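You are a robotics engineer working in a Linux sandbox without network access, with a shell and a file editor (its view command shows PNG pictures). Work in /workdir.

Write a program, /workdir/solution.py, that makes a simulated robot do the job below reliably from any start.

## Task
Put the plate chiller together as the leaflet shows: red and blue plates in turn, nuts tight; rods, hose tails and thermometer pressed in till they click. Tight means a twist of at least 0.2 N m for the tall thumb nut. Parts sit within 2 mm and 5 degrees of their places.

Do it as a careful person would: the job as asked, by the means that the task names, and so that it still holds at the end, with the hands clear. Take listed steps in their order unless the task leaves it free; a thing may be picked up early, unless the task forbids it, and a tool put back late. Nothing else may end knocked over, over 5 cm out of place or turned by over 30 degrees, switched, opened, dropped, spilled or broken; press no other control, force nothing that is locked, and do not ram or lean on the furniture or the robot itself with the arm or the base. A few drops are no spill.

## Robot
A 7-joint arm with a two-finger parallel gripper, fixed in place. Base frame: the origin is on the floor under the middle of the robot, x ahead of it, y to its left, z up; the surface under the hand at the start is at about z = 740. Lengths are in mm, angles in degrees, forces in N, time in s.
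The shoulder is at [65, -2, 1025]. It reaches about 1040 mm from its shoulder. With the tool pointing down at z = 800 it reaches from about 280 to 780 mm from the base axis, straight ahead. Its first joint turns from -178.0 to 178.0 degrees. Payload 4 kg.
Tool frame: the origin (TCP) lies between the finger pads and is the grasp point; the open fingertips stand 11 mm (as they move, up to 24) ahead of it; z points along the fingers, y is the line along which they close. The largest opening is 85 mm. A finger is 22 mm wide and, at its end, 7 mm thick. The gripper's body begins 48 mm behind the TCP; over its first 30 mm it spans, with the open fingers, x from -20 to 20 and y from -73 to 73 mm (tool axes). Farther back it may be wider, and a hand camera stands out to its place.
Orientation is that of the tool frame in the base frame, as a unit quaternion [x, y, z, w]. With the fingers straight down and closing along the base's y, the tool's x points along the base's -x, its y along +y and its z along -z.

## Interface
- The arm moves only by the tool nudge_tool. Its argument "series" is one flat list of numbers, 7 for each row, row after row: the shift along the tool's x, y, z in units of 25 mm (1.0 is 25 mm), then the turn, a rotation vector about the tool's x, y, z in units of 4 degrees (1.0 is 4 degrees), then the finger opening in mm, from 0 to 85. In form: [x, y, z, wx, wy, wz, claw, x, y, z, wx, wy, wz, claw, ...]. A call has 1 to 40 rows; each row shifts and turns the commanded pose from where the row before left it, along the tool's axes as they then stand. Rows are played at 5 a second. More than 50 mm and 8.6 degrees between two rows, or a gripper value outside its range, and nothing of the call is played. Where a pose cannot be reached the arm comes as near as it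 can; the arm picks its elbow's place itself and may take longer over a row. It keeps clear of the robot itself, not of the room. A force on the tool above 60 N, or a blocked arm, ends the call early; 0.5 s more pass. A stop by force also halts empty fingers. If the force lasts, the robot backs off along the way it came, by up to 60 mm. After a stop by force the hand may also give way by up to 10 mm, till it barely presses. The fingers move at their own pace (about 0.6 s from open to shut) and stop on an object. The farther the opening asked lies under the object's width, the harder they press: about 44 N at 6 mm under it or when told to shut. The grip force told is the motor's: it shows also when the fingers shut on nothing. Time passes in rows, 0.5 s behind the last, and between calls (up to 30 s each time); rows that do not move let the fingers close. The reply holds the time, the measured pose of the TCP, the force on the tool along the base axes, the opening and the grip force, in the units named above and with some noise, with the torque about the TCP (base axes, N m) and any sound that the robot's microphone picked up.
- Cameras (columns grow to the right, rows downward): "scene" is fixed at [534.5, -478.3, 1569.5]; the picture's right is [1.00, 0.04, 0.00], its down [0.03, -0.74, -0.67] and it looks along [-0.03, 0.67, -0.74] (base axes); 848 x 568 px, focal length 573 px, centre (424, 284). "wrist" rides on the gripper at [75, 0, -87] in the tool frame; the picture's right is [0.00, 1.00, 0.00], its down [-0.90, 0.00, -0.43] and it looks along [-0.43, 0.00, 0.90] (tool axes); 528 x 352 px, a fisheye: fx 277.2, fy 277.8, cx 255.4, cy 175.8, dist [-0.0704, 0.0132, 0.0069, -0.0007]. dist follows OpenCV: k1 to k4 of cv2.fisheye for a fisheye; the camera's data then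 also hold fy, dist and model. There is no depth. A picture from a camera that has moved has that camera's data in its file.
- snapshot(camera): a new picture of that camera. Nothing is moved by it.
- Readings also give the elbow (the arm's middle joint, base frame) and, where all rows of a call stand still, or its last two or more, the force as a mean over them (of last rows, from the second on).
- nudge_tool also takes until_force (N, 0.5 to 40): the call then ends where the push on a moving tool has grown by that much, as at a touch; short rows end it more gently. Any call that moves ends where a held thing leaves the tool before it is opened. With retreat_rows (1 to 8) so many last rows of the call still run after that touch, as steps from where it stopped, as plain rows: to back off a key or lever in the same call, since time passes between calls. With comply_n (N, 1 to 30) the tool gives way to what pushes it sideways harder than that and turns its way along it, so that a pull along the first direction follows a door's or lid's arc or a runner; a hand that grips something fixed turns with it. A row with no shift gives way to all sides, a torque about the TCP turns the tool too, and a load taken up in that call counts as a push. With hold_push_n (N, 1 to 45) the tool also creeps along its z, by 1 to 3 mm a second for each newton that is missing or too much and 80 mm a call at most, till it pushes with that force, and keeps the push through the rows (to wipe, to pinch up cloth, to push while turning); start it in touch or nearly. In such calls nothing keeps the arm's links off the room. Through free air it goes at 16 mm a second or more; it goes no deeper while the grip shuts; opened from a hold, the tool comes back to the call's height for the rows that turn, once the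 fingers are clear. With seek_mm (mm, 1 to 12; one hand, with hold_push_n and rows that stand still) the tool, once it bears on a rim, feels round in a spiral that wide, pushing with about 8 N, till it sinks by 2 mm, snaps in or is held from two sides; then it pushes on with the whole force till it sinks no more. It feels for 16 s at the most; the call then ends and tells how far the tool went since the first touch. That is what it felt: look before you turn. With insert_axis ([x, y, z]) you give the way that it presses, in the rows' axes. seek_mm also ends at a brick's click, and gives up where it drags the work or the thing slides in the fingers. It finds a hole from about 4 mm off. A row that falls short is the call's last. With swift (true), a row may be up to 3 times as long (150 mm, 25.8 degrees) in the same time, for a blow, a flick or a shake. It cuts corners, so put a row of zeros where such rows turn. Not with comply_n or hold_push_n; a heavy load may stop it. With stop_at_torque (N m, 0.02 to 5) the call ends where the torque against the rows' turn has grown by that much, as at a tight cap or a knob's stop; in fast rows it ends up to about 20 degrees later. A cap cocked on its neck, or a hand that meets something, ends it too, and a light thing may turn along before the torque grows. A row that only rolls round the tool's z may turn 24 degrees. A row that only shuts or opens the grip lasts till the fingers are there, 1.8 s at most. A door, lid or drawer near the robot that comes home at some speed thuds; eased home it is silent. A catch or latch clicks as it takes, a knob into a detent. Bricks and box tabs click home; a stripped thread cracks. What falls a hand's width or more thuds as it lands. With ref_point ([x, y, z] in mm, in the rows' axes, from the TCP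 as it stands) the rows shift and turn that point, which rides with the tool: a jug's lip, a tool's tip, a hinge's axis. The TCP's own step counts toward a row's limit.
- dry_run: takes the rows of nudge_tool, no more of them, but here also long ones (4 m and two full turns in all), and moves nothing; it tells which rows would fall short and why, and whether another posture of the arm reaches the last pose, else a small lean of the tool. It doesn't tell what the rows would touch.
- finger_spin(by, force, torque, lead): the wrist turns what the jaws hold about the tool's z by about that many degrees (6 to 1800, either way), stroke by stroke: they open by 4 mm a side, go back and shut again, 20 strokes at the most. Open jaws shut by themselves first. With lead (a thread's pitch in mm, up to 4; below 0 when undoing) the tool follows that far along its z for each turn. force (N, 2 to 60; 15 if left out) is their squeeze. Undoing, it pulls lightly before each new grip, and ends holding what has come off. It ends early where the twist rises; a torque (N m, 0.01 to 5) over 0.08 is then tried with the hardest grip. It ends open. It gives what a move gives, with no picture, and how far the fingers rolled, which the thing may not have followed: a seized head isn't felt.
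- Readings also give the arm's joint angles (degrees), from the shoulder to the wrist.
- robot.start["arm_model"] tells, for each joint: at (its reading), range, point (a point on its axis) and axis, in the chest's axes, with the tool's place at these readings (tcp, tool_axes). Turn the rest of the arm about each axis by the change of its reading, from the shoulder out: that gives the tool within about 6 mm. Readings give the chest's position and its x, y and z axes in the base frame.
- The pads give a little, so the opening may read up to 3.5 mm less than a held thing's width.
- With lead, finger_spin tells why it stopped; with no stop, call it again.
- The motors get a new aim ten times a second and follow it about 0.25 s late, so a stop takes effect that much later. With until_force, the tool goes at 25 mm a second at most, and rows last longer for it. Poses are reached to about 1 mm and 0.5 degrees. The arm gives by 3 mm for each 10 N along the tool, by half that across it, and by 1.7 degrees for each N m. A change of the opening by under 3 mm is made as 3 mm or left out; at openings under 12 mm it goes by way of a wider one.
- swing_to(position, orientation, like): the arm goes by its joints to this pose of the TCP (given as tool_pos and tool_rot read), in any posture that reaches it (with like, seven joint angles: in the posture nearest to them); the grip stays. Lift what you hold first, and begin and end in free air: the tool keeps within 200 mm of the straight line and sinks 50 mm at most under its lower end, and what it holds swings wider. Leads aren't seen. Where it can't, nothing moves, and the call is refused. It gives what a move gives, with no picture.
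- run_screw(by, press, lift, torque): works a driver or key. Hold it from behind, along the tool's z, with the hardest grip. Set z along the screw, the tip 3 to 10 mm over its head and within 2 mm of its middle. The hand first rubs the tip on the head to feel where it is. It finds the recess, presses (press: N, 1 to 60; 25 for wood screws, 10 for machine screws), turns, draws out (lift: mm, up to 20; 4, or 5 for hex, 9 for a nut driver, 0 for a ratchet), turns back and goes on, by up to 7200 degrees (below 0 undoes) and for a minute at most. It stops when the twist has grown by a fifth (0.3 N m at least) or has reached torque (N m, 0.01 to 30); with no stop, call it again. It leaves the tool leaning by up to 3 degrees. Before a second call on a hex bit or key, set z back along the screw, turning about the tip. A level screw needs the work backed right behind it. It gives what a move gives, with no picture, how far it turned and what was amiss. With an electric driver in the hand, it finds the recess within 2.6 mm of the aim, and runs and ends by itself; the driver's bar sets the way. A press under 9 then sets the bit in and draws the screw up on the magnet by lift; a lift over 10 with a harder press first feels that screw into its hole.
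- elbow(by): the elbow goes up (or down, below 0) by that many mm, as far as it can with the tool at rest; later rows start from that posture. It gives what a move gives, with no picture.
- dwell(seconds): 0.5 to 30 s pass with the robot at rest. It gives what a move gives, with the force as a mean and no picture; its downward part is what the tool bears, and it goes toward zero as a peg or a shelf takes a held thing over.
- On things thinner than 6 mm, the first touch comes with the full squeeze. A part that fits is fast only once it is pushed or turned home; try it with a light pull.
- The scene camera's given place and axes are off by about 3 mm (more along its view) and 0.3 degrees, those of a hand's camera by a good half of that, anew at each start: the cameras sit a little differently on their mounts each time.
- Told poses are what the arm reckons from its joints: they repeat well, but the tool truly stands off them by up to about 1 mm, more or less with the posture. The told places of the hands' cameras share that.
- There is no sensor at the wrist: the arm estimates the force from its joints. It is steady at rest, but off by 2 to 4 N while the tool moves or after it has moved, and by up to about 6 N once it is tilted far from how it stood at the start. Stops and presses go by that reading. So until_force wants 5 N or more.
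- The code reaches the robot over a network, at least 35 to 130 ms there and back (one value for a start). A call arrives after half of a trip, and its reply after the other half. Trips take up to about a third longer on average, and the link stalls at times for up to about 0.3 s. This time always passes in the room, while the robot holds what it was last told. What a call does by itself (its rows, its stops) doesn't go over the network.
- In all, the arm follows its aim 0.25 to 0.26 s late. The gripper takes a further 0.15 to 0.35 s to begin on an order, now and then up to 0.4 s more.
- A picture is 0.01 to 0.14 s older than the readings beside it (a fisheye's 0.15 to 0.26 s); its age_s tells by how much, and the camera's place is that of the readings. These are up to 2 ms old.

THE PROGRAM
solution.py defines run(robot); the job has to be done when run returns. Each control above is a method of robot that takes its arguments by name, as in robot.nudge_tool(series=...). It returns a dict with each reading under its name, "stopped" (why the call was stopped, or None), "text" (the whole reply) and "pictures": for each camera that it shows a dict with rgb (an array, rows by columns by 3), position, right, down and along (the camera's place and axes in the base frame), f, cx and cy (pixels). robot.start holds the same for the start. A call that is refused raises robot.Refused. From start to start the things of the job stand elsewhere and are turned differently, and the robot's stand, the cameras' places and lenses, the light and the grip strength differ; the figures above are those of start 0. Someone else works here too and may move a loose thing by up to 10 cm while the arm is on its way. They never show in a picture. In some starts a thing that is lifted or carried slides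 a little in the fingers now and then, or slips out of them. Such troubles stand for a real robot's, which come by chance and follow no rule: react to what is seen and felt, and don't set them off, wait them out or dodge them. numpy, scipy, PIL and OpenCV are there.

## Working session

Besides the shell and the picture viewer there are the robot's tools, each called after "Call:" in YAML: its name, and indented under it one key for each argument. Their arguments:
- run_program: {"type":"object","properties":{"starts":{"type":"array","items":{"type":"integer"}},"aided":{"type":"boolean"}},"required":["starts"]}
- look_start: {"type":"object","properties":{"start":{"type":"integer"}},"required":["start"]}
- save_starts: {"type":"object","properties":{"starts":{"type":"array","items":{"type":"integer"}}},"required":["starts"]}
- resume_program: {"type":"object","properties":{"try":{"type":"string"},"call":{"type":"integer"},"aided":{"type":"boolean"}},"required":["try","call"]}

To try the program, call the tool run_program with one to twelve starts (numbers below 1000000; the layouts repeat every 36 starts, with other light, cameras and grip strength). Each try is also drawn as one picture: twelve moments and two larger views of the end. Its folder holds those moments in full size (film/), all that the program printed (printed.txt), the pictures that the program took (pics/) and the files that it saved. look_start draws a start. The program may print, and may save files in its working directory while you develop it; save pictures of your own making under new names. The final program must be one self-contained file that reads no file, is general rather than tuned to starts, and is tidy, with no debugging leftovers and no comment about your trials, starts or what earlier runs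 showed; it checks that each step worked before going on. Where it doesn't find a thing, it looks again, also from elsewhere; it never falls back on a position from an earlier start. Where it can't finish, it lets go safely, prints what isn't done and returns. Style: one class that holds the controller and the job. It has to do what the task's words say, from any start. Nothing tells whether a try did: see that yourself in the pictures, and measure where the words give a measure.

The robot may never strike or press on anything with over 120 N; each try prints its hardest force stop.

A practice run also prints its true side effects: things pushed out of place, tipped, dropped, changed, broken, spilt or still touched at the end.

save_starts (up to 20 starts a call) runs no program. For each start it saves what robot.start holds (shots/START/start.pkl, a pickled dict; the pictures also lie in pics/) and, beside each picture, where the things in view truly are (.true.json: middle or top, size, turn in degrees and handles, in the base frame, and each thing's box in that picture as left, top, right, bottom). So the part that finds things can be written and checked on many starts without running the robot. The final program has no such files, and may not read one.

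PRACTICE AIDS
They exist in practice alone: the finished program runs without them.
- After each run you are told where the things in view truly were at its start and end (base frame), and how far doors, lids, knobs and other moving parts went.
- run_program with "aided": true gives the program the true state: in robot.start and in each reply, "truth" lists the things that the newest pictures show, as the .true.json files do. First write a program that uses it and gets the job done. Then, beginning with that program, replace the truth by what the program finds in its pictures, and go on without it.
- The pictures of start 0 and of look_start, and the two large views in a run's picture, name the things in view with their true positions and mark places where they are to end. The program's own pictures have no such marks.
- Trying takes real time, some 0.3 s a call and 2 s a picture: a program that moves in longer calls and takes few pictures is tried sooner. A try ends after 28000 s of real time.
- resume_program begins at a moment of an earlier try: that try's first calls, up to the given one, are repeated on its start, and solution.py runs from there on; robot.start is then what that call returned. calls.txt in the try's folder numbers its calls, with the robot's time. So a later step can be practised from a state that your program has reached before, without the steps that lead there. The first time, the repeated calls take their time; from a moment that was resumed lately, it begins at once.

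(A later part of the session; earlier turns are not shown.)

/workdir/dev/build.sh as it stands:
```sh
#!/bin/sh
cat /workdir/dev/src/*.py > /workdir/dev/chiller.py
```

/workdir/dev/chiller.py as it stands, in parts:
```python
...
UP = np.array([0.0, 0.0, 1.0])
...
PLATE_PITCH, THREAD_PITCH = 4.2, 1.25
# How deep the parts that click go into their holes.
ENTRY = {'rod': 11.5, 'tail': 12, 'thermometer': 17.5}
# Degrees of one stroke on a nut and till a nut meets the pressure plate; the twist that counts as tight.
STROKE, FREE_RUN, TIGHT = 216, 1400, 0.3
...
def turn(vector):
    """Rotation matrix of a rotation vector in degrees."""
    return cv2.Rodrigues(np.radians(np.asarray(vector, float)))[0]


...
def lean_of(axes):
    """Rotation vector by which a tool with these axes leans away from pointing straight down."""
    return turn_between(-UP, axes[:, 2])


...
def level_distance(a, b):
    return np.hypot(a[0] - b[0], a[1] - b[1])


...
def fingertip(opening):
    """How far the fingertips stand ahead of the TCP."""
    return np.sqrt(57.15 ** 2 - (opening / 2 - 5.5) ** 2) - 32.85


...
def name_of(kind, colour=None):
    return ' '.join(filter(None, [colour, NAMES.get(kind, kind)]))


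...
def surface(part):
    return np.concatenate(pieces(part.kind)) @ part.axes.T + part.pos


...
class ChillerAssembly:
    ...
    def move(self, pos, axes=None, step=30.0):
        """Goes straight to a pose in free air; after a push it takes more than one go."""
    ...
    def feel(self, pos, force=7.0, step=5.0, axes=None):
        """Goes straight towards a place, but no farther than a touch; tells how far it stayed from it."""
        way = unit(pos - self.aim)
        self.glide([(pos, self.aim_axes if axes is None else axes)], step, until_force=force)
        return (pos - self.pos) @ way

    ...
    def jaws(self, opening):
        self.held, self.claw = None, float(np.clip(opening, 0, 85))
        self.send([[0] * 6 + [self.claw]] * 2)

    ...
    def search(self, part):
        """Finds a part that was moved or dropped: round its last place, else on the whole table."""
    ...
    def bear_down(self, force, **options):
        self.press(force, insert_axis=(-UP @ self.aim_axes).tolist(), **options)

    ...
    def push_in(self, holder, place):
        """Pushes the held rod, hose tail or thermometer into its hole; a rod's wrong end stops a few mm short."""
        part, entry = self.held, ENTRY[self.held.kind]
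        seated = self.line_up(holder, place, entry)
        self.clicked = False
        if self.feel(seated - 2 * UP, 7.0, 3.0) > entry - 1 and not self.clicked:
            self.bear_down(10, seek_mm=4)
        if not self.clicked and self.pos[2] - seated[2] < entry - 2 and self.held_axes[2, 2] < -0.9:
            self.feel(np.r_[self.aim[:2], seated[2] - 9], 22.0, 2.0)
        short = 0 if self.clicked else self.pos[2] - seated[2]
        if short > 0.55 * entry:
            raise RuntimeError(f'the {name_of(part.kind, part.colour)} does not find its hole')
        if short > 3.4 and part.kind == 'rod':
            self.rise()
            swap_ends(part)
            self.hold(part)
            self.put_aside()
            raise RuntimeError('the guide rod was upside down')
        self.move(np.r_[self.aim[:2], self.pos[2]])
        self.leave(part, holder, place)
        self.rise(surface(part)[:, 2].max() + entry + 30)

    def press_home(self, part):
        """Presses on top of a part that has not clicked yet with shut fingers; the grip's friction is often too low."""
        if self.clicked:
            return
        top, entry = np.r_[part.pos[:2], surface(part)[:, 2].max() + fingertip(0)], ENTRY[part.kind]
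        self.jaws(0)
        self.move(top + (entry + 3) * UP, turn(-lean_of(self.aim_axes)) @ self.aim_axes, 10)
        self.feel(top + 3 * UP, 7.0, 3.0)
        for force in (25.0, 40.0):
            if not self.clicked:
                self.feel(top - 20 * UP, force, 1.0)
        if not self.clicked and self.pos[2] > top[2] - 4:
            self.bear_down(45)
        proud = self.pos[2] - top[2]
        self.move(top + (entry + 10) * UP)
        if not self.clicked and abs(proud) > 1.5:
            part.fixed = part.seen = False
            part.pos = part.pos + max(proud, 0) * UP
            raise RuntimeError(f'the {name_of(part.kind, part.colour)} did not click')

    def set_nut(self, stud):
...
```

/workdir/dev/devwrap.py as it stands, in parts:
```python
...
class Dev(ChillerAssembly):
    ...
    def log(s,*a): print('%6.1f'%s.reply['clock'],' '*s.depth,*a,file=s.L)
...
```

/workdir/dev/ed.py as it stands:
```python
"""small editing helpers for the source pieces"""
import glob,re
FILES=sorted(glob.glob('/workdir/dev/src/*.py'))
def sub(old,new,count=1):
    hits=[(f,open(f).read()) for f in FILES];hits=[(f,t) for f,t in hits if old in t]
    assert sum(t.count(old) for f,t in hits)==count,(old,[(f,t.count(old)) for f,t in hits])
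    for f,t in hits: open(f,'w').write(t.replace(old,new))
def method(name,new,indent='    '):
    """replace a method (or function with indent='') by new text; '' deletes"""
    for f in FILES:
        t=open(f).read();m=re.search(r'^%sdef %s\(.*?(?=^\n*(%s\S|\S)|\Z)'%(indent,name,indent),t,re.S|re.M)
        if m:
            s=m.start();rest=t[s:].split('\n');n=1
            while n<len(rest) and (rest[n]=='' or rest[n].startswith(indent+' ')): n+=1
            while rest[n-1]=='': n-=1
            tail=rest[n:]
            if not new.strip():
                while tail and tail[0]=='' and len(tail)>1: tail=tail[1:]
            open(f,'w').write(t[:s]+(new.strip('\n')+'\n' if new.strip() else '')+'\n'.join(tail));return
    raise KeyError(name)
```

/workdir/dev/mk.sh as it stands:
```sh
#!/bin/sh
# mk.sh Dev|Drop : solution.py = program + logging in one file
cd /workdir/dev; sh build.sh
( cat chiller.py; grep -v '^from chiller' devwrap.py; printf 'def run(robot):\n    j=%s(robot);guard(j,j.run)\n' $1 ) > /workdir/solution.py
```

```bash
cd /workdir; for s in 9 26 21 15; do echo "=== $s"; grep -v "travel:\|swing:\|twist" runs/024_start$s/log.txt | awk '$1 ~ /^[0-9]/' | grep -v "look_at\|move:\|find_anywhere\|shut\|confirm.*base" | sed -n '/FLIP/,$p' | sed -e 's/ \+/ /g' | grep -v "^ *[0-9.]* > .*touch'\]$" | cut -c1-135 | head -$([ $s = 15 ] && echo 90 || echo 24); done
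```

```text
=== 9
 123.3 FLIP guide rod [634.2 41. 747.1] y-28.8 t92.7 m0.76
 123.3 install ('rod', None)
 123.3 take guide rod [657.6 112.2 743.5] y-28.8 t87.3 m0.76 lean 40 open 18 cost 13.2
 139.1 feel: short 0.7 at [639.3 56.2 788.6] e[ 0. -0.4 0.6] ()
 140.2 confirm: #13 True guide rod [657.2 112. 743.5] y-29.0 t87.3 m0.52
 143.6 feel: short 3.6 at [644.5 70.4 765.6] e[ 0.4 -2.2 3. ] (5.0, 3.0)
 145.9 take: open 7.6 F33 at [-18.1 0. 44.2]
 158.7 sight_hold: #14 at [-20.2 0.5 46.1] m0.41 tilt 47.3
 162.0 feel: short 19.8 at [524.1 182.2 798.8] e[ 0.5 -0.5 19.8] (6.0, 4.0)
 163.8 feel_hold: at [-17.8 -0.3 45.1]
 165.7 line_up: miss [ -0.1 0.4 -15.1]
 167.3 feel: short 13.2 at [518.2 173.7 798.7] e[ 0.4 -0.7 13.2] (7.0, 3.0)
 179.1 > [516.1 171.9 789.5] F [2.3, 0.9, 2.6] g 8.1 ['the tool went since the first touch: [-2.2, -1.7, -9.1]', 'stopped in row 8: it 
 179.1 press: 10 [516.1 171.9 789.5] F[2.3, 0.9, 2.6] clicked False
 187.2 feel: short 2.3 at [510.1 192.4 847.8] e[1. 0.2 2.3] (7.0, 3.0)
 191.4 feel: short 24.6 at [514.6 196. 847.1] e[ 5.5 3.8 24.6] (25.0, 1.0)
 197.0 feel: short 19.5 at [519.9 200.2 842. ] e[10.8 8. 19.5] (40.0, 1.0)
 199.2 press: 45 [521.7 202.7 841.6] F[0.3, 1.7, 45.2] clicked False
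 200.8 press_home: clicked False
 200.8 install: done cpu 32 wall 392
 200.8 install ('rod', None)
 200.8 take guide rod [574.1 18.8 754. ] y-45.0 t0.0 m0.53 lean 0 open 24 cost 0.0
 210.4 feel: short -0.1 at [574.3 19.1 865.2] e[ 0.2 0.3 -0.1] ()
 211.5 confirm: #16 True guide rod [574.3 18.6 754. ] y-45.0 t0.0 m0.54
=== 26
 127.2 FLIP guide rod [590.9 407.1 744. ] y-87.2 t90.0 m0.89
 127.2 install ('rod', None)
 127.2 plan_turn: to [611.5 276.8 767.6] lean 10 width 8 cpu 43
 127.2 take guide rod [594.6 332.2 744. ] y-87.2 t90.0 m0.89 lean 10 open 24 cost 2.2
 150.8 feel: short -0.1 at [592.7 370.6 786.4] e[-0. 0.1 -0.1] ()
 152.1 confirm: #13 True guide rod [594.7 333.1 744. ] y-87.6 t90.0 m0.61
 155.1 feel: short 2.5 at [593.4 368.4 765.1] e[0.2 0.2 2.5] (5.0, 3.0)
 157.5 take: open 7.7 F50 at [-32. -0. 27.2]
 170.2 feel: short 0.8 at [611.5 276.9 765.4] e[-0. 0.1 0.8] (5.0, 3.0)
 173.7 take guide rod [635.8 303.6 744. ] y-42.2 t90.0 m0.61 lean 40 open 24 cost 15.7
 188.7 feel: short 0.6 at [597.4 260.1 787.6] e[ 0.4 -0.7 0.6] ()
 189.8 confirm: #14 True guide rod [635.7 304.1 744. ] y-42.1 t90.0 m0.58
 193.5 feel: short 2.9 at [607. 272.4 765.1] e[-0.9 -1. 2.6] (5.0, 3.0)
 196.0 take: open 7.7 F50 at [19. -0. 43.9]
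 203.0 sight_hold: #15 at [18.8 -0.1 43.7] m0.44 tilt 49.9
 206.7 feel: short 22.2 at [528.8 278.7 798. ] e[-0.2 0.1 22.2] (6.0, 4.0)
 208.6 feel_hold: at [19.5 -0.2 43.7]
 210.6 line_up: miss [ 0.7 -0.1 -15.8]
 212.1 feel: short 13.0 at [535.6 271. 797.6] e[-0.6 -0.1 13. ] (7.0, 3.0)
 229.5 > [534.9 267. 788.2] F [2.1, -0.3, 7.8] g 7.9 ['the tool went since the first touch: [-1.2, -3.6, -3.6]']
 229.5 press: 10 [534.9 267. 788.2] F[2.1, -0.3, 7.8] clicked False
 239.2 feel: short 1.9 at [527.5 290.2 847.4] e[0.2 0.3 1.9] (7.0, 3.0)
 243.6 feel: short 25.0 at [532.5 293.3 847.5] e[ 5.2 3.4 25. ] (25.0, 1.0)
 249.2 feel: short 23.4 at [542.1 296.8 845.9] e[14.8 6.9 23.4] (40.0, 1.0)
=== 21
 136.4 FLIP guide rod [471.7 178.6 746.3] y33.0 t86.7 m0.79
 136.4 install ('rod', None)
 136.4 take guide rod [537.5 142.9 750.6] y33.0 t93.3 m0.79 lean 45 open 24 cost 7.8
 151.0 feel: short -0.2 at [482.6 172.2 788.6] e[-0.1 -0.5 -0.1] ()
 152.2 confirm: #13 True guide rod [534.9 142.4 750.6] y31.2 t93.3 m0.39
 155.8 feel: short 0.6 at [497.7 165.1 765.2] e[0.2 0.9 0.6] (5.0, 3.0)
 158.5 take: open 7.6 F37 at [-20.6 0. 41.4]
 167.7 sight_hold: #14 at [-36.4 -0.4 55.1] m0.56 tilt 48.6
 171.5 feel: short 3.3 at [594.5 269. 800.2] e[-0.1 0. 3.3] (6.0, 4.0)
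 173.7 feel_hold: at [-23.3 0.1 41.9]
 175.8 line_up: miss [ -0.5 -1. -15.5]
 177.4 feel: short 13.4 at [604.9 265.3 800.1] e[ 0.4 -0.7 13.4] (7.0, 3.0)
 194.8 > [605.8 263.3 790.4] F [0.7, 1.6, 5.6] g 7.6 ['the tool went since the first touch: [0.7, -1.8, -9.5]', 'stopped in row 8: it s
 194.8 press: 10 [605.8 263.3 790.4] F[0.7, 1.6, 5.6] clicked False
 203.4 feel: short 2.4 at [594.2 278.2 847.9] e[1.3 1.1 2.4] (7.0, 3.0)
 208.6 feel: short 25.1 at [598. 282.7 847.6] e[ 5.1 5.6 25.1] (25.0, 1.0)
 214.4 feel: short 23.4 at [602.3 288.2 845.9] e[ 9.4 11.1 23.4] (40.0, 1.0)
 216.6 press: 45 [603.8 288.2 845.8] F[-3.1, -1.4, 45.1] clicked False
 219.1 !! press_home the guide rod did not click [593.1 277.4 864.4] [ 15.5 48.6 -22.7 70. 17.8 61.6 94.3]
 221.4 search guide rod [592.9 277.1 746.8] y158.1 t0.0 m0.56
 277.0 !! search a guide rod is not to be seen [ 158.6 340.6 1042.4] [ 46.1 -5. -24.5 114.5 -4. 51.8 5.1]
 287.7 search guide rod [592.9 277.1 746.8] y158.1 t0.0 m0.56
 392.4 !! search a guide rod is not to be seen [606.8 250. 879.4] [ 18.7 48.4 -12.1 64.4 9.5 68.1 86.9]
 403.3 search guide rod [592.9 277.1 746.8] y158.1 t0.0 m0.56
=== 15
 140.7 FLIP guide rod [ 483.5 -351.4 745.5] y-127.8 t90.0 m0.91
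 140.7 install ('rod', None)
 140.7 plan_turn: to [ 409.7 -375.4 768.5] lean 25 width 8 cpu 33
 140.7 take guide rod [ 437.6 -410.7 745.5] y-127.8 t90.0 m0.91 lean 25 open 24 cost 9.5
 158.4 feel: short 0.3 at [ 465.6 -374.6 790.8] e[-0.3 -0.5 0.6] ()
 159.5 confirm: #13 True guide rod [ 438.6 -410.1 745.5] y-127.7 t90.0 m0.64
 163.2 feel: short 1.8 at [ 461.3 -380.6 766.7] e[0.2 0.3 1.8] (5.0, 3.0)
 165.6 take: open 7.5 F47 at [-24.7 -0. 35.1]
 169.7 feel: short 1.4 at [ 409.5 -374.7 766.9] e[-0.2 0.7 1.4] (5.0, 3.0)
 173.1 take guide rod [ 386.7 -404.2 744. ] y142.1 t90.0 m0.64 lean 40 open 24 cost 8.0
 184.7 feel: short -0.0 at [ 422.2 -358.2 786.7] e[ 0.1 0.3 -0.3] ()
 185.8 confirm: #14 True guide rod [ 385.5 -403.7 744. ] y142.3 t90.0 m0.72
 189.5 feel: short 3.9 at [ 412.8 -369.3 765.5] e[2. 1.6 3. ] (5.0, 3.0)
 192.0 take: open 7.5 F46 at [19.6 0. 44.8]
 202.8 sight_hold: #15 at [18.8 -0.2 44.4] m0.46 tilt 49.8
 206.4 feel: short 24.0 at [ 551.6 -176.8 800. ] e[-0.8 0.3 24. ] (6.0, 4.0)
 208.3 feel_hold: at [20.5 1.4 45.6]
 210.3 line_up: miss [ -0.4 0. -16.3]
 211.8 feel: short 13.6 at [ 555.7 -187.4 800.2] e[ 0.2 0.3 13.6] (7.0, 3.0)
 229.0 > [ 554.6 -188.4 795.6] F [1.3, 0.9, 3.0] g 7.5 ['the tool went since the first touch: [-0.8, -0.8, -4.5]']
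 229.0 press: 10 [ 554.6 -188.4 795.6] F[1.3, 0.9, 3.0] clicked False
 229.0 !! push_in the guide rod does not find its hole [ 554.6 -188.4 795.6] [-66.1 63.6 -35. 87.1 -23.1 49.3 -58.6]
 237.2 sight_hold: #17 at [22.4 0.2 47.3] m0.50 tilt 50.0
 241.1 feel: short 15.0 at [ 552.7 -175.7 795.4] e[ 0.2 0.6 15. ] (6.0, 4.0)
 243.0 feel_hold: at [16.7 1.1 42.8]
 245.1 line_up: miss [ 0.1 -0.5 -15.6]
 246.6 feel: short 13.3 at [ 556. -187.4 795.1] e[ 0.4 0.9 13.3] (7.0, 3.0)
 258.3 > [ 557.2 -198.9 779.5] F [0.1, 3.6, -3.3] g 7.5 ['the tool went since the first touch: [0.8, -10.9, -15.6]', 'stopped in row 8:
 258.3 press: 10 [ 557.2 -198.9 779.5] F[0.1, 3.6, -3.3] clicked False
 267.0 feel: short -1.2 at [ 565.6 -167.9 844.3] e[-0.1 0.5 -1.2] (7.0, 3.0)
 272.2 feel: short -0.9 at [ 565.6 -168.5 821.6] e[-0.1 -0.1 -0.9] (25.0, 1.0)
 273.0 feel: short 0.0 at [ 565.7 -168.6 821.8] e[ 0. -0.2 -0.7] (40.0, 1.0)
 274.0 !! press_home the guide rod did not click [ 565.4 -168.5 863.5] [ -4. 41.3 25.2 84.4 -19.4 58.5 -87.3]
 276.2 search guide rod [ 565.7 -168.4 743.5] y99.2 t0.0 m0.50
 291.9 search: #20 guide rod [ 551.1 -216.1 763.6] y-43.0 t94.0 m0.72
 291.9 plan_turn: to [ 557.5 -254. 766.3] lean 4 width 8 cpu 52
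 291.9 take guide rod [ 551.1 -216.1 763.6] y-43.0 t94.0 m0.72 lean 0 open 24 cost 6.5
 317.0 feel: short 0.1 at [ 569.6 -187.7 803.2] e[ 0.4 -0.2 0.1] ()
 318.1 confirm: #21 True guide rod [ 550.7 -216.3 763.6] y-43.3 t94.0 m0.57
 321.5 feel: short 3.3 at [ 569. -188.1 779.4] e[ 0. -0.4 3.3] (5.0, 3.0)
 323.9 take: open 7.5 F47 at [-33.6 0. 15.9]
 328.0 feel: short 2.8 at [ 557.9 -254.2 766.1] e[ 0.4 -0.2 2.8] (5.0, 3.0)
 331.4 take guide rod [ 540.5 -281.6 744. ] y-32.5 t90.0 m0.57 lean 40 open 15 cost 14.5
 337.1 feel: short -0.1 at [ 571. -232.8 787.1] e[-0.5 0. 0.1] ()
 338.2 confirm: #22 True guide rod [ 539.5 -282.1 744. ] y-31.9 t90.0 m0.56
 341.7 feel: short 4.4 at [ 562.6 -244.6 766. ] e[1.3 2.4 3.5] (5.0, 3.0)
 344.1 take: open 7.5 F47 at [-19.8 -0. 45.4]
 351.5 sight_hold: #23 at [-19.4 0.4 44.6] m0.55 tilt 51.2
 355.3 feel: short 21.7 at [ 558.2 -180.4 798. ] e[ 0.5 0.6 21.7] (6.0, 4.0)
 357.2 feel_hold: at [-18.9 0.4 44.4]
 359.2 line_up: miss [ 0.4 0.3 -16. ]
 361.1 feel: short 7.9 at [ 559.6 -192.8 792. ] e[ 0.8 -0.7 7.9] (7.0, 3.0)
 362.6 plan_turn: to [ 437.9 -204.2 767.1] lean 39 width 8 cpu 54
 372.8 feel: short 2.0 at [ 438.5 -204.3 766.1] e[ 0.6 -0.1 2. ] (5.0, 3.0)
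 376.2 put_aside: [ 452.6 -225.5 796.9]
 376.2 !! push_in the guide rod was upside down [ 452.6 -225.5 796.9] [-28.2 64.2 22.4 62.1 -26.9 97.1 -4.1]
 378.1 take guide rod [ 456.7 -231. 744. ] y-145.8 t90.0 m0.55 lean 40 open 24 cost 9.6
 387.7 feel: short -0.2 at [ 424.6 -183.4 786.9] e[ 0.4 -0.2 -0.1] ()
 389.0 confirm: #25 True guide rod [ 457.4 -232. 744. ] y-146.1 t90.0 m0.67
 392.5 feel: short 4.2 at [ 433.1 -195.9 766. ] e[-1.3 1.8 3.5] (5.0, 3.0)
 395.1 take: open 7.5 F47 at [-19. -0. 45.2]
 412.7 sight_hold: #26 at [-19.1 0.5 44.6] m0.63 tilt 51.1
 416.6 feel: short 21.1 at [ 557.1 -181.5 798. ] e[ 0.7 0.1 21.1] (6.0, 4.0)
 418.6 feel_hold: at [-18. 0. 45.5]
 420.6 line_up: miss [ 0.6 0.4 -15.6]
 422.4 feel: short 3.2 at [ 558.7 -193.7 787.8] e[0.5 0.6 3.2] (7.0, 3.0)
 431.0 feel: short -1.1 at [ 563.9 -170.1 844.4] e[ 0.7 0.6 -1.1] (7.0, 3.0)
 435.4 feel: short 20.6 at [ 564.8 -170.2 843.1] e[ 1.6 0.5 20.6] (25.0, 1.0)
 436.2 press_home: clicked True
 436.2 install: done cpu 54 wall 783
 436.2 install ('rod', None)
 436.2 take guide rod [ 336.2 -374.1 754. ] y-98.5 t0.0 m0.58 lean 0 open 24 cost 0.0
 453.5 feel: short 0.5 at [ 335.7 -374.2 865.8] e[-0.5 -0.1 0.5] ()
 454.6 confirm: #28 True guide rod [ 336.6 -373.6 754. ] y-98.5 t0.0 m0.48
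 458.1 feel: short 0.0 at [ 336.6 -373.3 817.3] e[-0. 0.3 0. ] ()
 460.5 take: open 7.5 F46 at [ 0.4 -0. 64.4]
 473.4 feel: short 21.8 at [540.6 -14.9 819.4] e[-0.6 0.3 21.8] (6.0, 4.0)
 474.2 feel_hold: at [ 0.4 -0. 64.4]
 476.0 line_up: miss [ 0.2 -0.3 -15.4]
 478.1 feel: short 2.6 at [538.2 -5.1 808.5] e[-1. -1.1 2.6] (7.0, 3.0)
 481.6 press_home: clicked True
 481.6 install: done cpu 55 wall 859
 486.5 confirm: #30 True pressure plate [282.6 -55. 740. ] y105.3 t0.0 m0.71
 486.5 install ('thermometer', None)
 486.5 take thermometer [ 432.7 -274. 741.5] y5.2 t42.6 m0.55 lean 43 open 60 cost 2.4
 492.5 feel: short 0.2 at [ 475.2 -270.4 789.1] e[-0.4 -0.3 0.7] ()
 493.6 confirm: #31 True thermometer [ 432.2 -274. 741.5] y5.8 t42.6 m0.41
 496.5 feel: short -0.0 at [ 452.9 -272.1 765.7] e[-0.8 -0.3 0.7] ()
 499.4 take: open 42.8 F47 at [ 1. 0. 32.1]
 499.4 !! line_up the chiller is out of reach [ 453.6 -271.9 786.2] [-24.2 67.7 -3.8 55.4 21.7 96.2 22. ]
```

```bash
cd /workdir; grep -l "press_home: clicked False" runs/0*/log.txt; cat > /tmp/e.py <<'E'
import sys; sys.path.insert(0,'/workdir/dev')
from ed import *
method('press_home','''    def press_home(self, part):
        """Presses on top of a part that has not clicked yet with shut fingers; the grip's friction is often too low."""
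        if self.clicked:
            return
        top, entry = np.r_[part.pos[:2], surface(part)[:, 2].max() + fingertip(0)], ENTRY[part.kind]
        self.jaws(0)
        self.move(top + (entry + 3) * UP, turn(-lean_of(self.aim_axes)) @ self.aim_axes, 10)
        self.feel(top - 2 * UP, 7.0, 3.0)
        in_doubt = part.kind == 'rod' and self.held_axes[2, 2] > -0.9 and self.pos[2] - top[2] > WRONG_END
        for force in (25.0, 40.0, 45.0):
            if self.clicked or in_doubt or self.pos[2] < top[2] - 4 or level_distance(self.pos, top) > 4:
                break
            self.bear_down(force) if force > 40 else self.feel(top - 20 * UP, force, 1.0)
        proud, aside = self.pos[2] - top[2], level_distance(self.pos, top)
        self.move(top + (entry + 10) * UP)
        if not self.clicked and (abs(proud) > 1.5 or aside > 4):
            part.pos = part.pos + max(proud, 0) * UP
            part.fixed, part.seen, part.stays = False, in_doubt, in_doubt
            raise RuntimeError(f'the {name_of(part.kind, part.colour)} did not click')
''')
sub("""        for force in (25.0, 40.0, 45.0):
            if self.clicked or in_doubt or self.pos[2] < top[2] - 4 or level_distance(self.pos, top) > 4:
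                break
            self.bear_down(force) if force > 40 else self.feel(top - 20 * UP, force, 1.0)
""","""        for force in (25.0, 40.0, 45.0):
            if self.clicked or in_doubt or self.pos[2] < top[2] - 4 or level_distance(self.pos, top) > 4:
                break
            if force > 40:
                self.bear_down(force)
            else:
                self.feel(top - 20 * UP, force, 1.0)
""")
sub("if short > 3.4 and part.kind == 'rod':","if short > WRONG_END and part.kind == 'rod':")
sub("if short > 0.55 * entry:","if short > 0.55 * entry or not self.clicked and level_distance(self.pos, seated) > 6.5:")
sub("""# How deep the parts that click go into their holes.
ENTRY = {'rod': 11.5, 'tail': 12, 'thermometer': 17.5}
""","""# How deep the parts that click go into their holes; a rod's wrong end stays higher than this over its seat.
ENTRY, WRONG_END = {'rod': 11.5, 'tail': 12, 'thermometer': 17.5}, 3.4
""")
sub('''"""Pushes the held rod, hose tail or thermometer into its hole; a rod's wrong end stops a few mm short."""''','''"""Pushes the held rod, hose tail or thermometer into its hole; a rod that is upside down is laid aside."""''')
E
python3 /tmp/e.py; sh dev/mk.sh Rods; python3 - <<'E'
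import re,glob,collections,numpy as np
D=collections.defaultdict(list)
for f in glob.glob('/workdir/runs/02[0-4]_*/log.txt')+glob.glob('/workdir/runs/01[78]_*/log.txt'):
    kind=None
    for l in open(f):
        m=re.search(r"install \('(\w+)'",l)
        if m: kind=m.group(1)
        m=re.search(r'feel: short \S+ at .* e\[(.*?)\] \((25|40).0, 1.0',l)
        if m: e=np.array(m.group(1).split(),float);D[kind].append(round(np.hypot(*e[:2]),1))
for k,v in D.items(): print(k,len(v),sorted(v)[-28:])
E
```

```text
runs/024_start26/log.txt
runs/024_start9/log.txt
tail 78 [np.float64(0.8), np.float64(0.8), np.float64(0.8), np.float64(0.8), np.float64(0.8), np.float64(0.8), np.float64(0.8), np.float64(0.9), np.float64(0.9), np.float64(0.9), np.float64(0.9), np.float64(0.9), np.float64(1.0), np.float64(1.0), np.float64(1.0), np.float64(1.0), np.float64(1.0), np.float64(1.1), np.float64(1.1), np.float64(1.1), np.float64(1.1), np.float64(1.2), np.float64(1.2), np.float64(1.2), np.float64(1.2), np.float64(2.1), np.float64(3.1), np.float64(3.8)]
thermometer 18 [np.float64(0.1), np.float64(0.3), np.float64(0.3), np.float64(0.3), np.float64(0.4), np.float64(0.4), np.float64(0.5), np.float64(0.6), np.float64(0.7), np.float64(0.7), np.float64(0.8), np.float64(0.8), np.float64(0.8), np.float64(0.9), np.float64(1.1), np.float64(1.1), np.float64(1.3), np.float64(1.4)]
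rod 25 [np.float64(0.1), np.float64(0.2), np.float64(0.8), np.float64(1.2), np.float64(1.3), np.float64(1.3), np.float64(1.4), np.float64(1.7), np.float64(6.2), np.float64(6.7), np.float64(7.6), np.float64(7.9), np.float64(8.2), np.float64(8.6), np.float64(8.6), np.float64(8.9), np.float64(9.0), np.float64(9.4), np.float64(9.5), np.float64(9.9), np.float64(11.0), np.float64(12.3), np.float64(13.4), np.float64(14.5), np.float64(16.3)]
```

```bash
cd /workdir; cat > /tmp/e.py <<'E'
import sys; sys.path.insert(0,'/workdir/dev')
from ed import *
sub("level_distance(self.pos, top) > 4:","level_distance(self.pos, top) > 5:")
sub("or aside > 4):","or aside > 5):")
E
python3 /tmp/e.py; sh dev/mk.sh Rods
```

```text
(no output)
```

Call:
run_program:
  starts: [9,21,26,18,35,5]

```text
start 9: the program ran to its end; ended at 327 s after 170 calls; force stops 0; side effects: none; picture: runs/025_start9/film.png
truly, at the start (base frame, mm): chiller base middle [564.0, 256.0, 782.0], turned 49.0 degrees; red gasket plate middle [197.0, 331.0, 756.0], turned -41.0 degrees; red gasket plate middle [254.0, 395.0, 756.0], turned -41.0 degrees; red gasket plate middle [311.0, 460.0, 756.0], turned -41.0 degrees; red gasket plate middle [368.0, 525.0, 756.0], turned -41.0 degrees; blue gasket plate middle [669.0, -161.0, 756.0], turned -29.0 degrees; blue gasket plate middle [711.0, -86.0, 756.0], turned -29.0 degrees; blue gasket plate middle [753.0, -10.0, 756.0], turned -29.0 degrees; blue gasket plate middle [794.0, 65.0, 756.0], turned -29.0 degrees; black pressure plate middle [370.0, 195.0, 754.0], turned -45.0 degrees; brass guide rod middle [481.0, 111.0, 791.0], turned -45.0 degrees; brass guide rod middle [574.0, 17.0, 791.0], turned -45.0 degrees; tall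 thumb nut middle [246.0, 195.0, 753.0], turned -104.0 degrees; tall thumb nut middle [419.0, 334.0, 753.0], turned 126.0 degrees; tall thumb nut middle [878.0, 181.0, 753.0], turned 26.0 degrees; tall thumb nut middle [676.0, 167.0, 753.0], turned 75.0 degrees
truly, at the end (base frame, mm): chiller base middle [564.0, 256.0, 782.0], turned 49.0 degrees; red gasket plate middle [197.0, 331.0, 756.0], turned -41.0 degrees; red gasket plate middle [254.0, 395.0, 756.0], turned -41.0 degrees; red gasket plate middle [311.0, 460.0, 756.0], turned -41.0 degrees; red gasket plate middle [368.0, 525.0, 756.0], turned -41.0 degrees; blue gasket plate middle [669.0, -161.0, 756.0], turned -29.0 degrees; blue gasket plate middle [711.0, -86.0, 756.0], turned -29.0 degrees; blue gasket plate middle [753.0, -10.0, 756.0], turned -29.0 degrees; blue gasket plate middle [794.0, 65.0, 756.0], turned -29.0 degrees; black pressure plate middle [369.0, 194.0, 754.0], turned -45.0 degrees; brass guide rod middle [509.0, 192.0, 782.0], turned -175.0 degrees; brass guide rod middle [619.0, 319.0, 782.0], turned -11.0 degrees; tall thumb nut middle [246.0, 195.0, 753.0], turned -104.0 degrees; tall thumb nut middle [419.0, 334.0, 753.0], turned 126.0 degrees; tall thumb nut middle [878.0, 181.0, 753.0], turned 26.0 degrees; tall thumb nut middle [676.0, 167.0, 753.0], turned 75.0 degrees
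Trying again: the guide rod was upside down.
Stopped: enough. Not done: guide rods, gasket plates, pressure plate, thumb nuts, hose tails, thermometer

start 21: the program ran to its end; ended at 472 s after 234 calls; force stops 0; side effects: none; picture: runs/025_start21/film.png
truly, at the start (base frame, mm): chiller base middle [515.0, 309.0, 782.0], turned -22.0 degrees; red gasket plate middle [134.0, 407.0, 756.0], turned -45.0 degrees; red gasket plate middle [195.0, 467.0, 756.0], turned -45.0 degrees; red gasket plate middle [256.0, 527.0, 756.0], turned -45.0 degrees; red gasket plate middle [317.0, 588.0, 756.0], turned -45.0 degrees; blue gasket plate middle [712.0, -91.0, 756.0], turned -30.0 degrees; blue gasket plate middle [754.0, -16.0, 756.0], turned -30.0 degrees; blue gasket plate middle [796.0, 59.0, 756.0], turned -30.0 degrees; blue gasket plate middle [839.0, 134.0, 756.0], turned -30.0 degrees; black pressure plate middle [294.0, 221.0, 754.0], turned 89.0 degrees; brass guide rod middle [485.0, 107.0, 791.0], turned -46.0 degrees; brass guide rod middle [577.0, 12.0, 791.0], turned -46.0 degrees; tall thumb nut middle [396.0, 125.0, 753.0], turned 58.0 degrees; tall thumb nut middle [424.0, 445.0, 753.0], turned -141.0 degrees; tall thumb nut middle [639.0, 67.0, 753.0], turned -146.0 degrees; tall thumb nut middle [440.0, 161.0, 753.0], turned -22.0 degrees
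truly, at the end (base frame, mm): chiller base middle [515.0, 309.0, 782.0], turned -22.0 degrees; red gasket plate middle [134.0, 407.0, 756.0], turned -45.0 degrees; red gasket plate middle [195.0, 467.0, 756.0], turned -45.0 degrees; red gasket plate middle [256.0, 527.0, 756.0], turned -45.0 degrees; red gasket plate middle [317.0, 588.0, 756.0], turned -45.0 degrees; blue gasket plate middle [712.0, -91.0, 756.0], turned -30.0 degrees; blue gasket plate middle [754.0, -16.0, 756.0], turned -30.0 degrees; blue gasket plate middle [796.0, 59.0, 756.0], turned -30.0 degrees; blue gasket plate middle [839.0, 134.0, 756.0], turned -30.0 degrees; black pressure plate middle [294.0, 221.0, 754.0], turned 89.0 degrees; brass guide rod middle [593.0, 277.0, 782.0], turned -127.0 degrees; brass guide rod middle [438.0, 341.0, 782.0], turned 8.0 degrees; tall thumb nut middle [396.0, 125.0, 753.0], turned 58.0 degrees; tall thumb nut middle [424.0, 445.0, 753.0], turned -141.0 degrees; tall thumb nut middle [639.0, 67.0, 753.0], turned -146.0 degrees; tall thumb nut middle [440.0, 161.0, 753.0], turned -22.0 degrees
Trying again: the guide rod slipped out of the fingers.
Trying again: the guide rod did not click.
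Trying again: the guide rod was upside down.
Stopped: enough. Not done: guide rods, gasket plates, pressure plate, thumb nuts, hose tails, thermometer

start 26: the program ran to its end; ended at 393 s after 201 calls; force stops 0; side effects: none; picture: runs/025_start26/film.png
truly, at the start (base frame, mm): chiller base middle [466.0, 347.0, 782.0], turned -43.0 degrees; red gasket plate middle [213.0, 531.0, 756.0], turned -26.0 degrees; red gasket plate middle [250.0, 608.0, 756.0], turned -26.0 degrees; red gasket plate middle [287.0, 686.0, 756.0], turned -26.0 degrees; red gasket plate middle [325.0, 763.0, 756.0], turned -26.0 degrees; blue gasket plate middle [616.0, -40.0, 756.0], turned -40.0 degrees; blue gasket plate middle [671.0, 26.0, 756.0], turned -40.0 degrees; blue gasket plate middle [726.0, 92.0, 756.0], turned -40.0 degrees; blue gasket plate middle [782.0, 158.0, 756.0], turned -40.0 degrees; black pressure plate middle [306.0, 294.0, 754.0], turned -48.0 degrees; brass guide rod middle [438.0, 191.0, 791.0], turned -43.0 degrees; brass guide rod middle [535.0, 102.0, 791.0], turned -43.0 degrees; tall thumb nut middle [352.0, 445.0, 753.0], turned 159.0 degrees; tall thumb nut middle [121.0, 387.0, 753.0], turned -41.0 degrees; tall thumb nut middle [606.0, 217.0, 753.0], turned -121.0 degrees; tall thumb nut middle [830.0, 216.0, 753.0], turned -128.0 degrees
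truly, at the end (base frame, mm): chiller base middle [466.0, 347.0, 782.0], turned -43.0 degrees; red gasket plate middle [213.0, 531.0, 756.0], turned -26.0 degrees; red gasket plate middle [250.0, 608.0, 756.0], turned -26.0 degrees; red gasket plate middle [287.0, 686.0, 756.0], turned -26.0 degrees; red gasket plate middle [325.0, 763.0, 756.0], turned -26.0 degrees; blue gasket plate middle [616.0, -40.0, 756.0], turned -40.0 degrees; blue gasket plate middle [671.0, 26.0, 756.0], turned -40.0 degrees; blue gasket plate middle [726.0, 92.0, 756.0], turned -40.0 degrees; blue gasket plate middle [782.0, 158.0, 756.0], turned -40.0 degrees; black pressure plate middle [306.0, 294.0, 754.0], turned -48.0 degrees; brass guide rod middle [528.0, 289.0, 782.0], turned -117.0 degrees; brass guide rod middle [405.0, 404.0, 782.0], turned -13.0 degrees; tall thumb nut middle [352.0, 445.0, 753.0], turned 159.0 degrees; tall thumb nut middle [121.0, 387.0, 753.0], turned -41.0 degrees; tall thumb nut middle [606.0, 217.0, 753.0], turned -121.0 degrees; red hose tail middle [288.0, 188.0, 749.0], turned -106.0 degrees
Trying again: the guide rod was upside down.
Stopped: enough. Not done: guide rods, gasket plates, pressure plate, thumb nuts, hose tails, thermometer

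start 18: the program ran to its end; ended at 336 s after 161 calls; force stops 0; side effects: none; picture: runs/025_start18/film.png
truly, at the start (base frame, mm): chiller base middle [497.0, 309.0, 782.0], turned -46.0 degrees; red gasket plate middle [133.0, 505.0, 756.0], turned -67.0 degrees; red gasket plate middle [212.0, 538.0, 756.0], turned -67.0 degrees; red gasket plate middle [292.0, 571.0, 756.0], turned -67.0 degrees; red gasket plate middle [371.0, 604.0, 756.0], turned -67.0 degrees; blue gasket plate middle [683.0, -28.0, 756.0], turned -55.0 degrees; blue gasket plate middle [753.0, 22.0, 756.0], turned -55.0 degrees; blue gasket plate middle [823.0, 72.0, 756.0], turned -55.0 degrees; blue gasket plate middle [893.0, 121.0, 756.0], turned -55.0 degrees; black pressure plate middle [319.0, 225.0, 754.0], turned -46.0 degrees; brass guide rod middle [445.0, 146.0, 791.0], turned -45.0 degrees; brass guide rod middle [539.0, 53.0, 791.0], turned -45.0 degrees; tall thumb nut middle [570.0, 383.0, 753.0], turned -53.0 degrees; tall thumb nut middle [459.0, 469.0, 753.0], turned -71.0 degrees; tall thumb nut middle [392.0, 49.0, 753.0], turned 55.0 degrees; tall thumb nut middle [746.0, 174.0, 753.0], turned 44.0 degrees
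truly, at the end (base frame, mm): chiller base middle [497.0, 309.0, 782.0], turned -46.0 degrees; red gasket plate middle [133.0, 505.0, 756.0], turned -67.0 degrees; red gasket plate middle [212.0, 538.0, 756.0], turned -67.0 degrees; red gasket plate middle [292.0, 571.0, 756.0], turned -67.0 degrees; red gasket plate middle [371.0, 604.0, 756.0], turned -67.0 degrees; blue gasket plate middle [683.0, -28.0, 756.0], turned -55.0 degrees; blue gasket plate middle [753.0, 22.0, 756.0], turned -55.0 degrees; blue gasket plate middle [823.0, 72.0, 756.0], turned -55.0 degrees; blue gasket plate middle [893.0, 121.0, 756.0], turned -55.0 degrees; black pressure plate middle [318.0, 225.0, 754.0], turned -46.0 degrees; brass guide rod middle [555.0, 248.0, 782.0], turned -107.0 degrees; brass guide rod middle [438.0, 369.0, 782.0], turned 4.0 degrees; tall thumb nut middle [570.0, 383.0, 753.0], turned -53.0 degrees; tall thumb nut middle [459.0, 469.0, 753.0], turned -71.0 degrees; tall thumb nut middle [392.0, 49.0, 753.0], turned 55.0 degrees; tall thumb nut middle [746.0, 174.0, 753.0], turned 44.0 degrees
Trying again: the guide rod is not where it was.
Stopped: enough. Not done: guide rods, gasket plates, pressure plate, thumb nuts, hose tails, thermometer

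start 35: the program ran to its end; ended at 447 s after 209 calls; force stops 0; side effects: none; picture: runs/025_start35/film.png
truly, at the start (base frame, mm): chiller base middle [509.0, 283.0, 782.0], turned -45.0 degrees; red gasket plate middle [192.0, 407.0, 756.0], turned -25.0 degrees; red gasket plate middle [228.0, 485.0, 756.0], turned -25.0 degrees; red gasket plate middle [264.0, 563.0, 756.0], turned -25.0 degrees; red gasket plate middle [301.0, 641.0, 756.0], turned -25.0 degrees; blue gasket plate middle [616.0, -135.0, 756.0], turned -42.0 degrees; blue gasket plate middle [673.0, -71.0, 756.0], turned -42.0 degrees; blue gasket plate middle [730.0, -6.0, 756.0], turned -42.0 degrees; blue gasket plate middle [787.0, 58.0, 756.0], turned -42.0 degrees; black pressure plate middle [336.0, 238.0, 754.0], turned 131.0 degrees; brass guide rod middle [451.0, 95.0, 791.0], turned -44.0 degrees; brass guide rod middle [545.0, 3.0, 791.0], turned -44.0 degrees; tall thumb nut middle [464.0, 447.0, 753.0], turned 139.0 degrees; tall thumb nut middle [283.0, 154.0, 753.0], turned -42.0 degrees; tall thumb nut middle [720.0, 182.0, 753.0], turned 85.0 degrees; tall thumb nut middle [523.0, 128.0, 753.0], turned -136.0 degrees
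truly, at the end (base frame, mm): chiller base middle [509.0, 283.0, 782.0], turned -45.0 degrees; red gasket plate middle [192.0, 407.0, 756.0], turned -25.0 degrees; red gasket plate middle [228.0, 485.0, 756.0], turned -25.0 degrees; red gasket plate middle [264.0, 563.0, 756.0], turned -25.0 degrees; red gasket plate middle [301.0, 641.0, 756.0], turned -25.0 degrees; blue gasket plate middle [616.0, -135.0, 756.0], turned -42.0 degrees; blue gasket plate middle [673.0, -71.0, 756.0], turned -42.0 degrees; blue gasket plate middle [730.0, -6.0, 756.0], turned -42.0 degrees; blue gasket plate middle [787.0, 58.0, 756.0], turned -42.0 degrees; black pressure plate middle [336.0, 238.0, 754.0], turned 131.0 degrees; brass guide rod middle [412.0, 398.0, 744.0], turned -132.0 degrees; brass guide rod middle [545.0, 3.0, 791.0], turned -44.0 degrees; tall thumb nut middle [464.0, 447.0, 753.0], turned 139.0 degrees; tall thumb nut middle [283.0, 154.0, 753.0], turned -42.0 degrees; tall thumb nut middle [720.0, 182.0, 753.0], turned 85.0 degrees; tall thumb nut middle [523.0, 128.0, 753.0], turned -136.0 degrees
Trying again: the guide rod did not click.
Trying again: the guide rod was upside down.
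Trying again: the guide rod does not find its hole.
Trying again: the guide rod was upside down.
Stopped: the guide rod was upside down. Not done: guide rods, gasket plates, pressure plate, thumb nuts, hose tails, thermometer

start 5: the program ran to its end; ended at 789 s after 353 calls; force stops 0; side effects: none; picture: runs/025_start5/film.png
truly, at the start (base frame, mm): chiller base middle [599.0, 146.0, 782.0], turned 89.0 degrees; red gasket plate middle [425.0, 410.0, 756.0], turned -83.0 degrees; red gasket plate middle [511.0, 421.0, 756.0], turned -83.0 degrees; red gasket plate middle [596.0, 431.0, 756.0], turned -83.0 degrees; red gasket plate middle [681.0, 442.0, 756.0], turned -83.0 degrees; blue gasket plate middle [469.0, -241.0, 756.0], turned -106.0 degrees; blue gasket plate middle [552.0, -265.0, 756.0], turned -106.0 degrees; blue gasket plate middle [634.0, -289.0, 756.0], turned -106.0 degrees; blue gasket plate middle [717.0, -314.0, 756.0], turned -106.0 degrees; black pressure plate middle [466.0, 195.0, 754.0], turned -93.0 degrees; brass guide rod middle [470.0, 54.0, 791.0], turned -88.0 degrees; brass guide rod middle [474.0, -78.0, 791.0], turned -88.0 degrees; tall thumb nut middle [358.0, 242.0, 753.0], turned 9.0 degrees; tall thumb nut middle [591.0, 306.0, 753.0], turned 172.0 degrees; tall thumb nut middle [617.0, -20.0, 753.0], turned 117.0 degrees; tall thumb nut middle [718.0, 174.0, 753.0], turned 128.0 degrees
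truly, at the end (base frame, mm): chiller base middle [599.0, 146.0, 782.0], turned 89.0 degrees; red gasket plate middle [425.0, 410.0, 756.0], turned -83.0 degrees; red gasket plate middle [511.0, 421.0, 756.0], turned -83.0 degrees; red gasket plate middle [596.0, 431.0, 756.0], turned -83.0 degrees; red gasket plate middle [681.0, 442.0, 756.0], turned -83.0 degrees; blue gasket plate middle [469.0, -241.0, 756.0], turned -106.0 degrees; blue gasket plate middle [552.0, -265.0, 756.0], turned -106.0 degrees; blue gasket plate middle [634.0, -289.0, 756.0], turned -106.0 degrees; blue gasket plate middle [717.0, -314.0, 756.0], turned -106.0 degrees; black pressure plate middle [466.0, 196.0, 754.0], turned -93.0 degrees; brass guide rod middle [598.0, 62.0, 782.0], turned 94.0 degrees; brass guide rod middle [601.0, 230.0, 782.0], turned -61.0 degrees; tall thumb nut middle [358.0, 242.0, 753.0], turned 9.0 degrees; tall thumb nut middle [591.0, 306.0, 753.0], turned 172.0 degrees; tall thumb nut middle [617.0, -20.0, 753.0], turned 117.0 degrees; tall thumb nut middle [718.0, 174.0, 753.0], turned 128.0 degrees
Trying again: the guide rod does not find its hole.
Trying again: the guide rod did not click.
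Trying again: the guide rod was upside down.
Trying again: the fingers met something beside the thermometer.
Trying again: the fingers met something beside the thermometer.
Trying again: the thermometer slipped out of the fingers.
Stopped: enough. Not done: guide rods, gasket plates, pressure plate, thumb nuts, hose tails, thermometer
```

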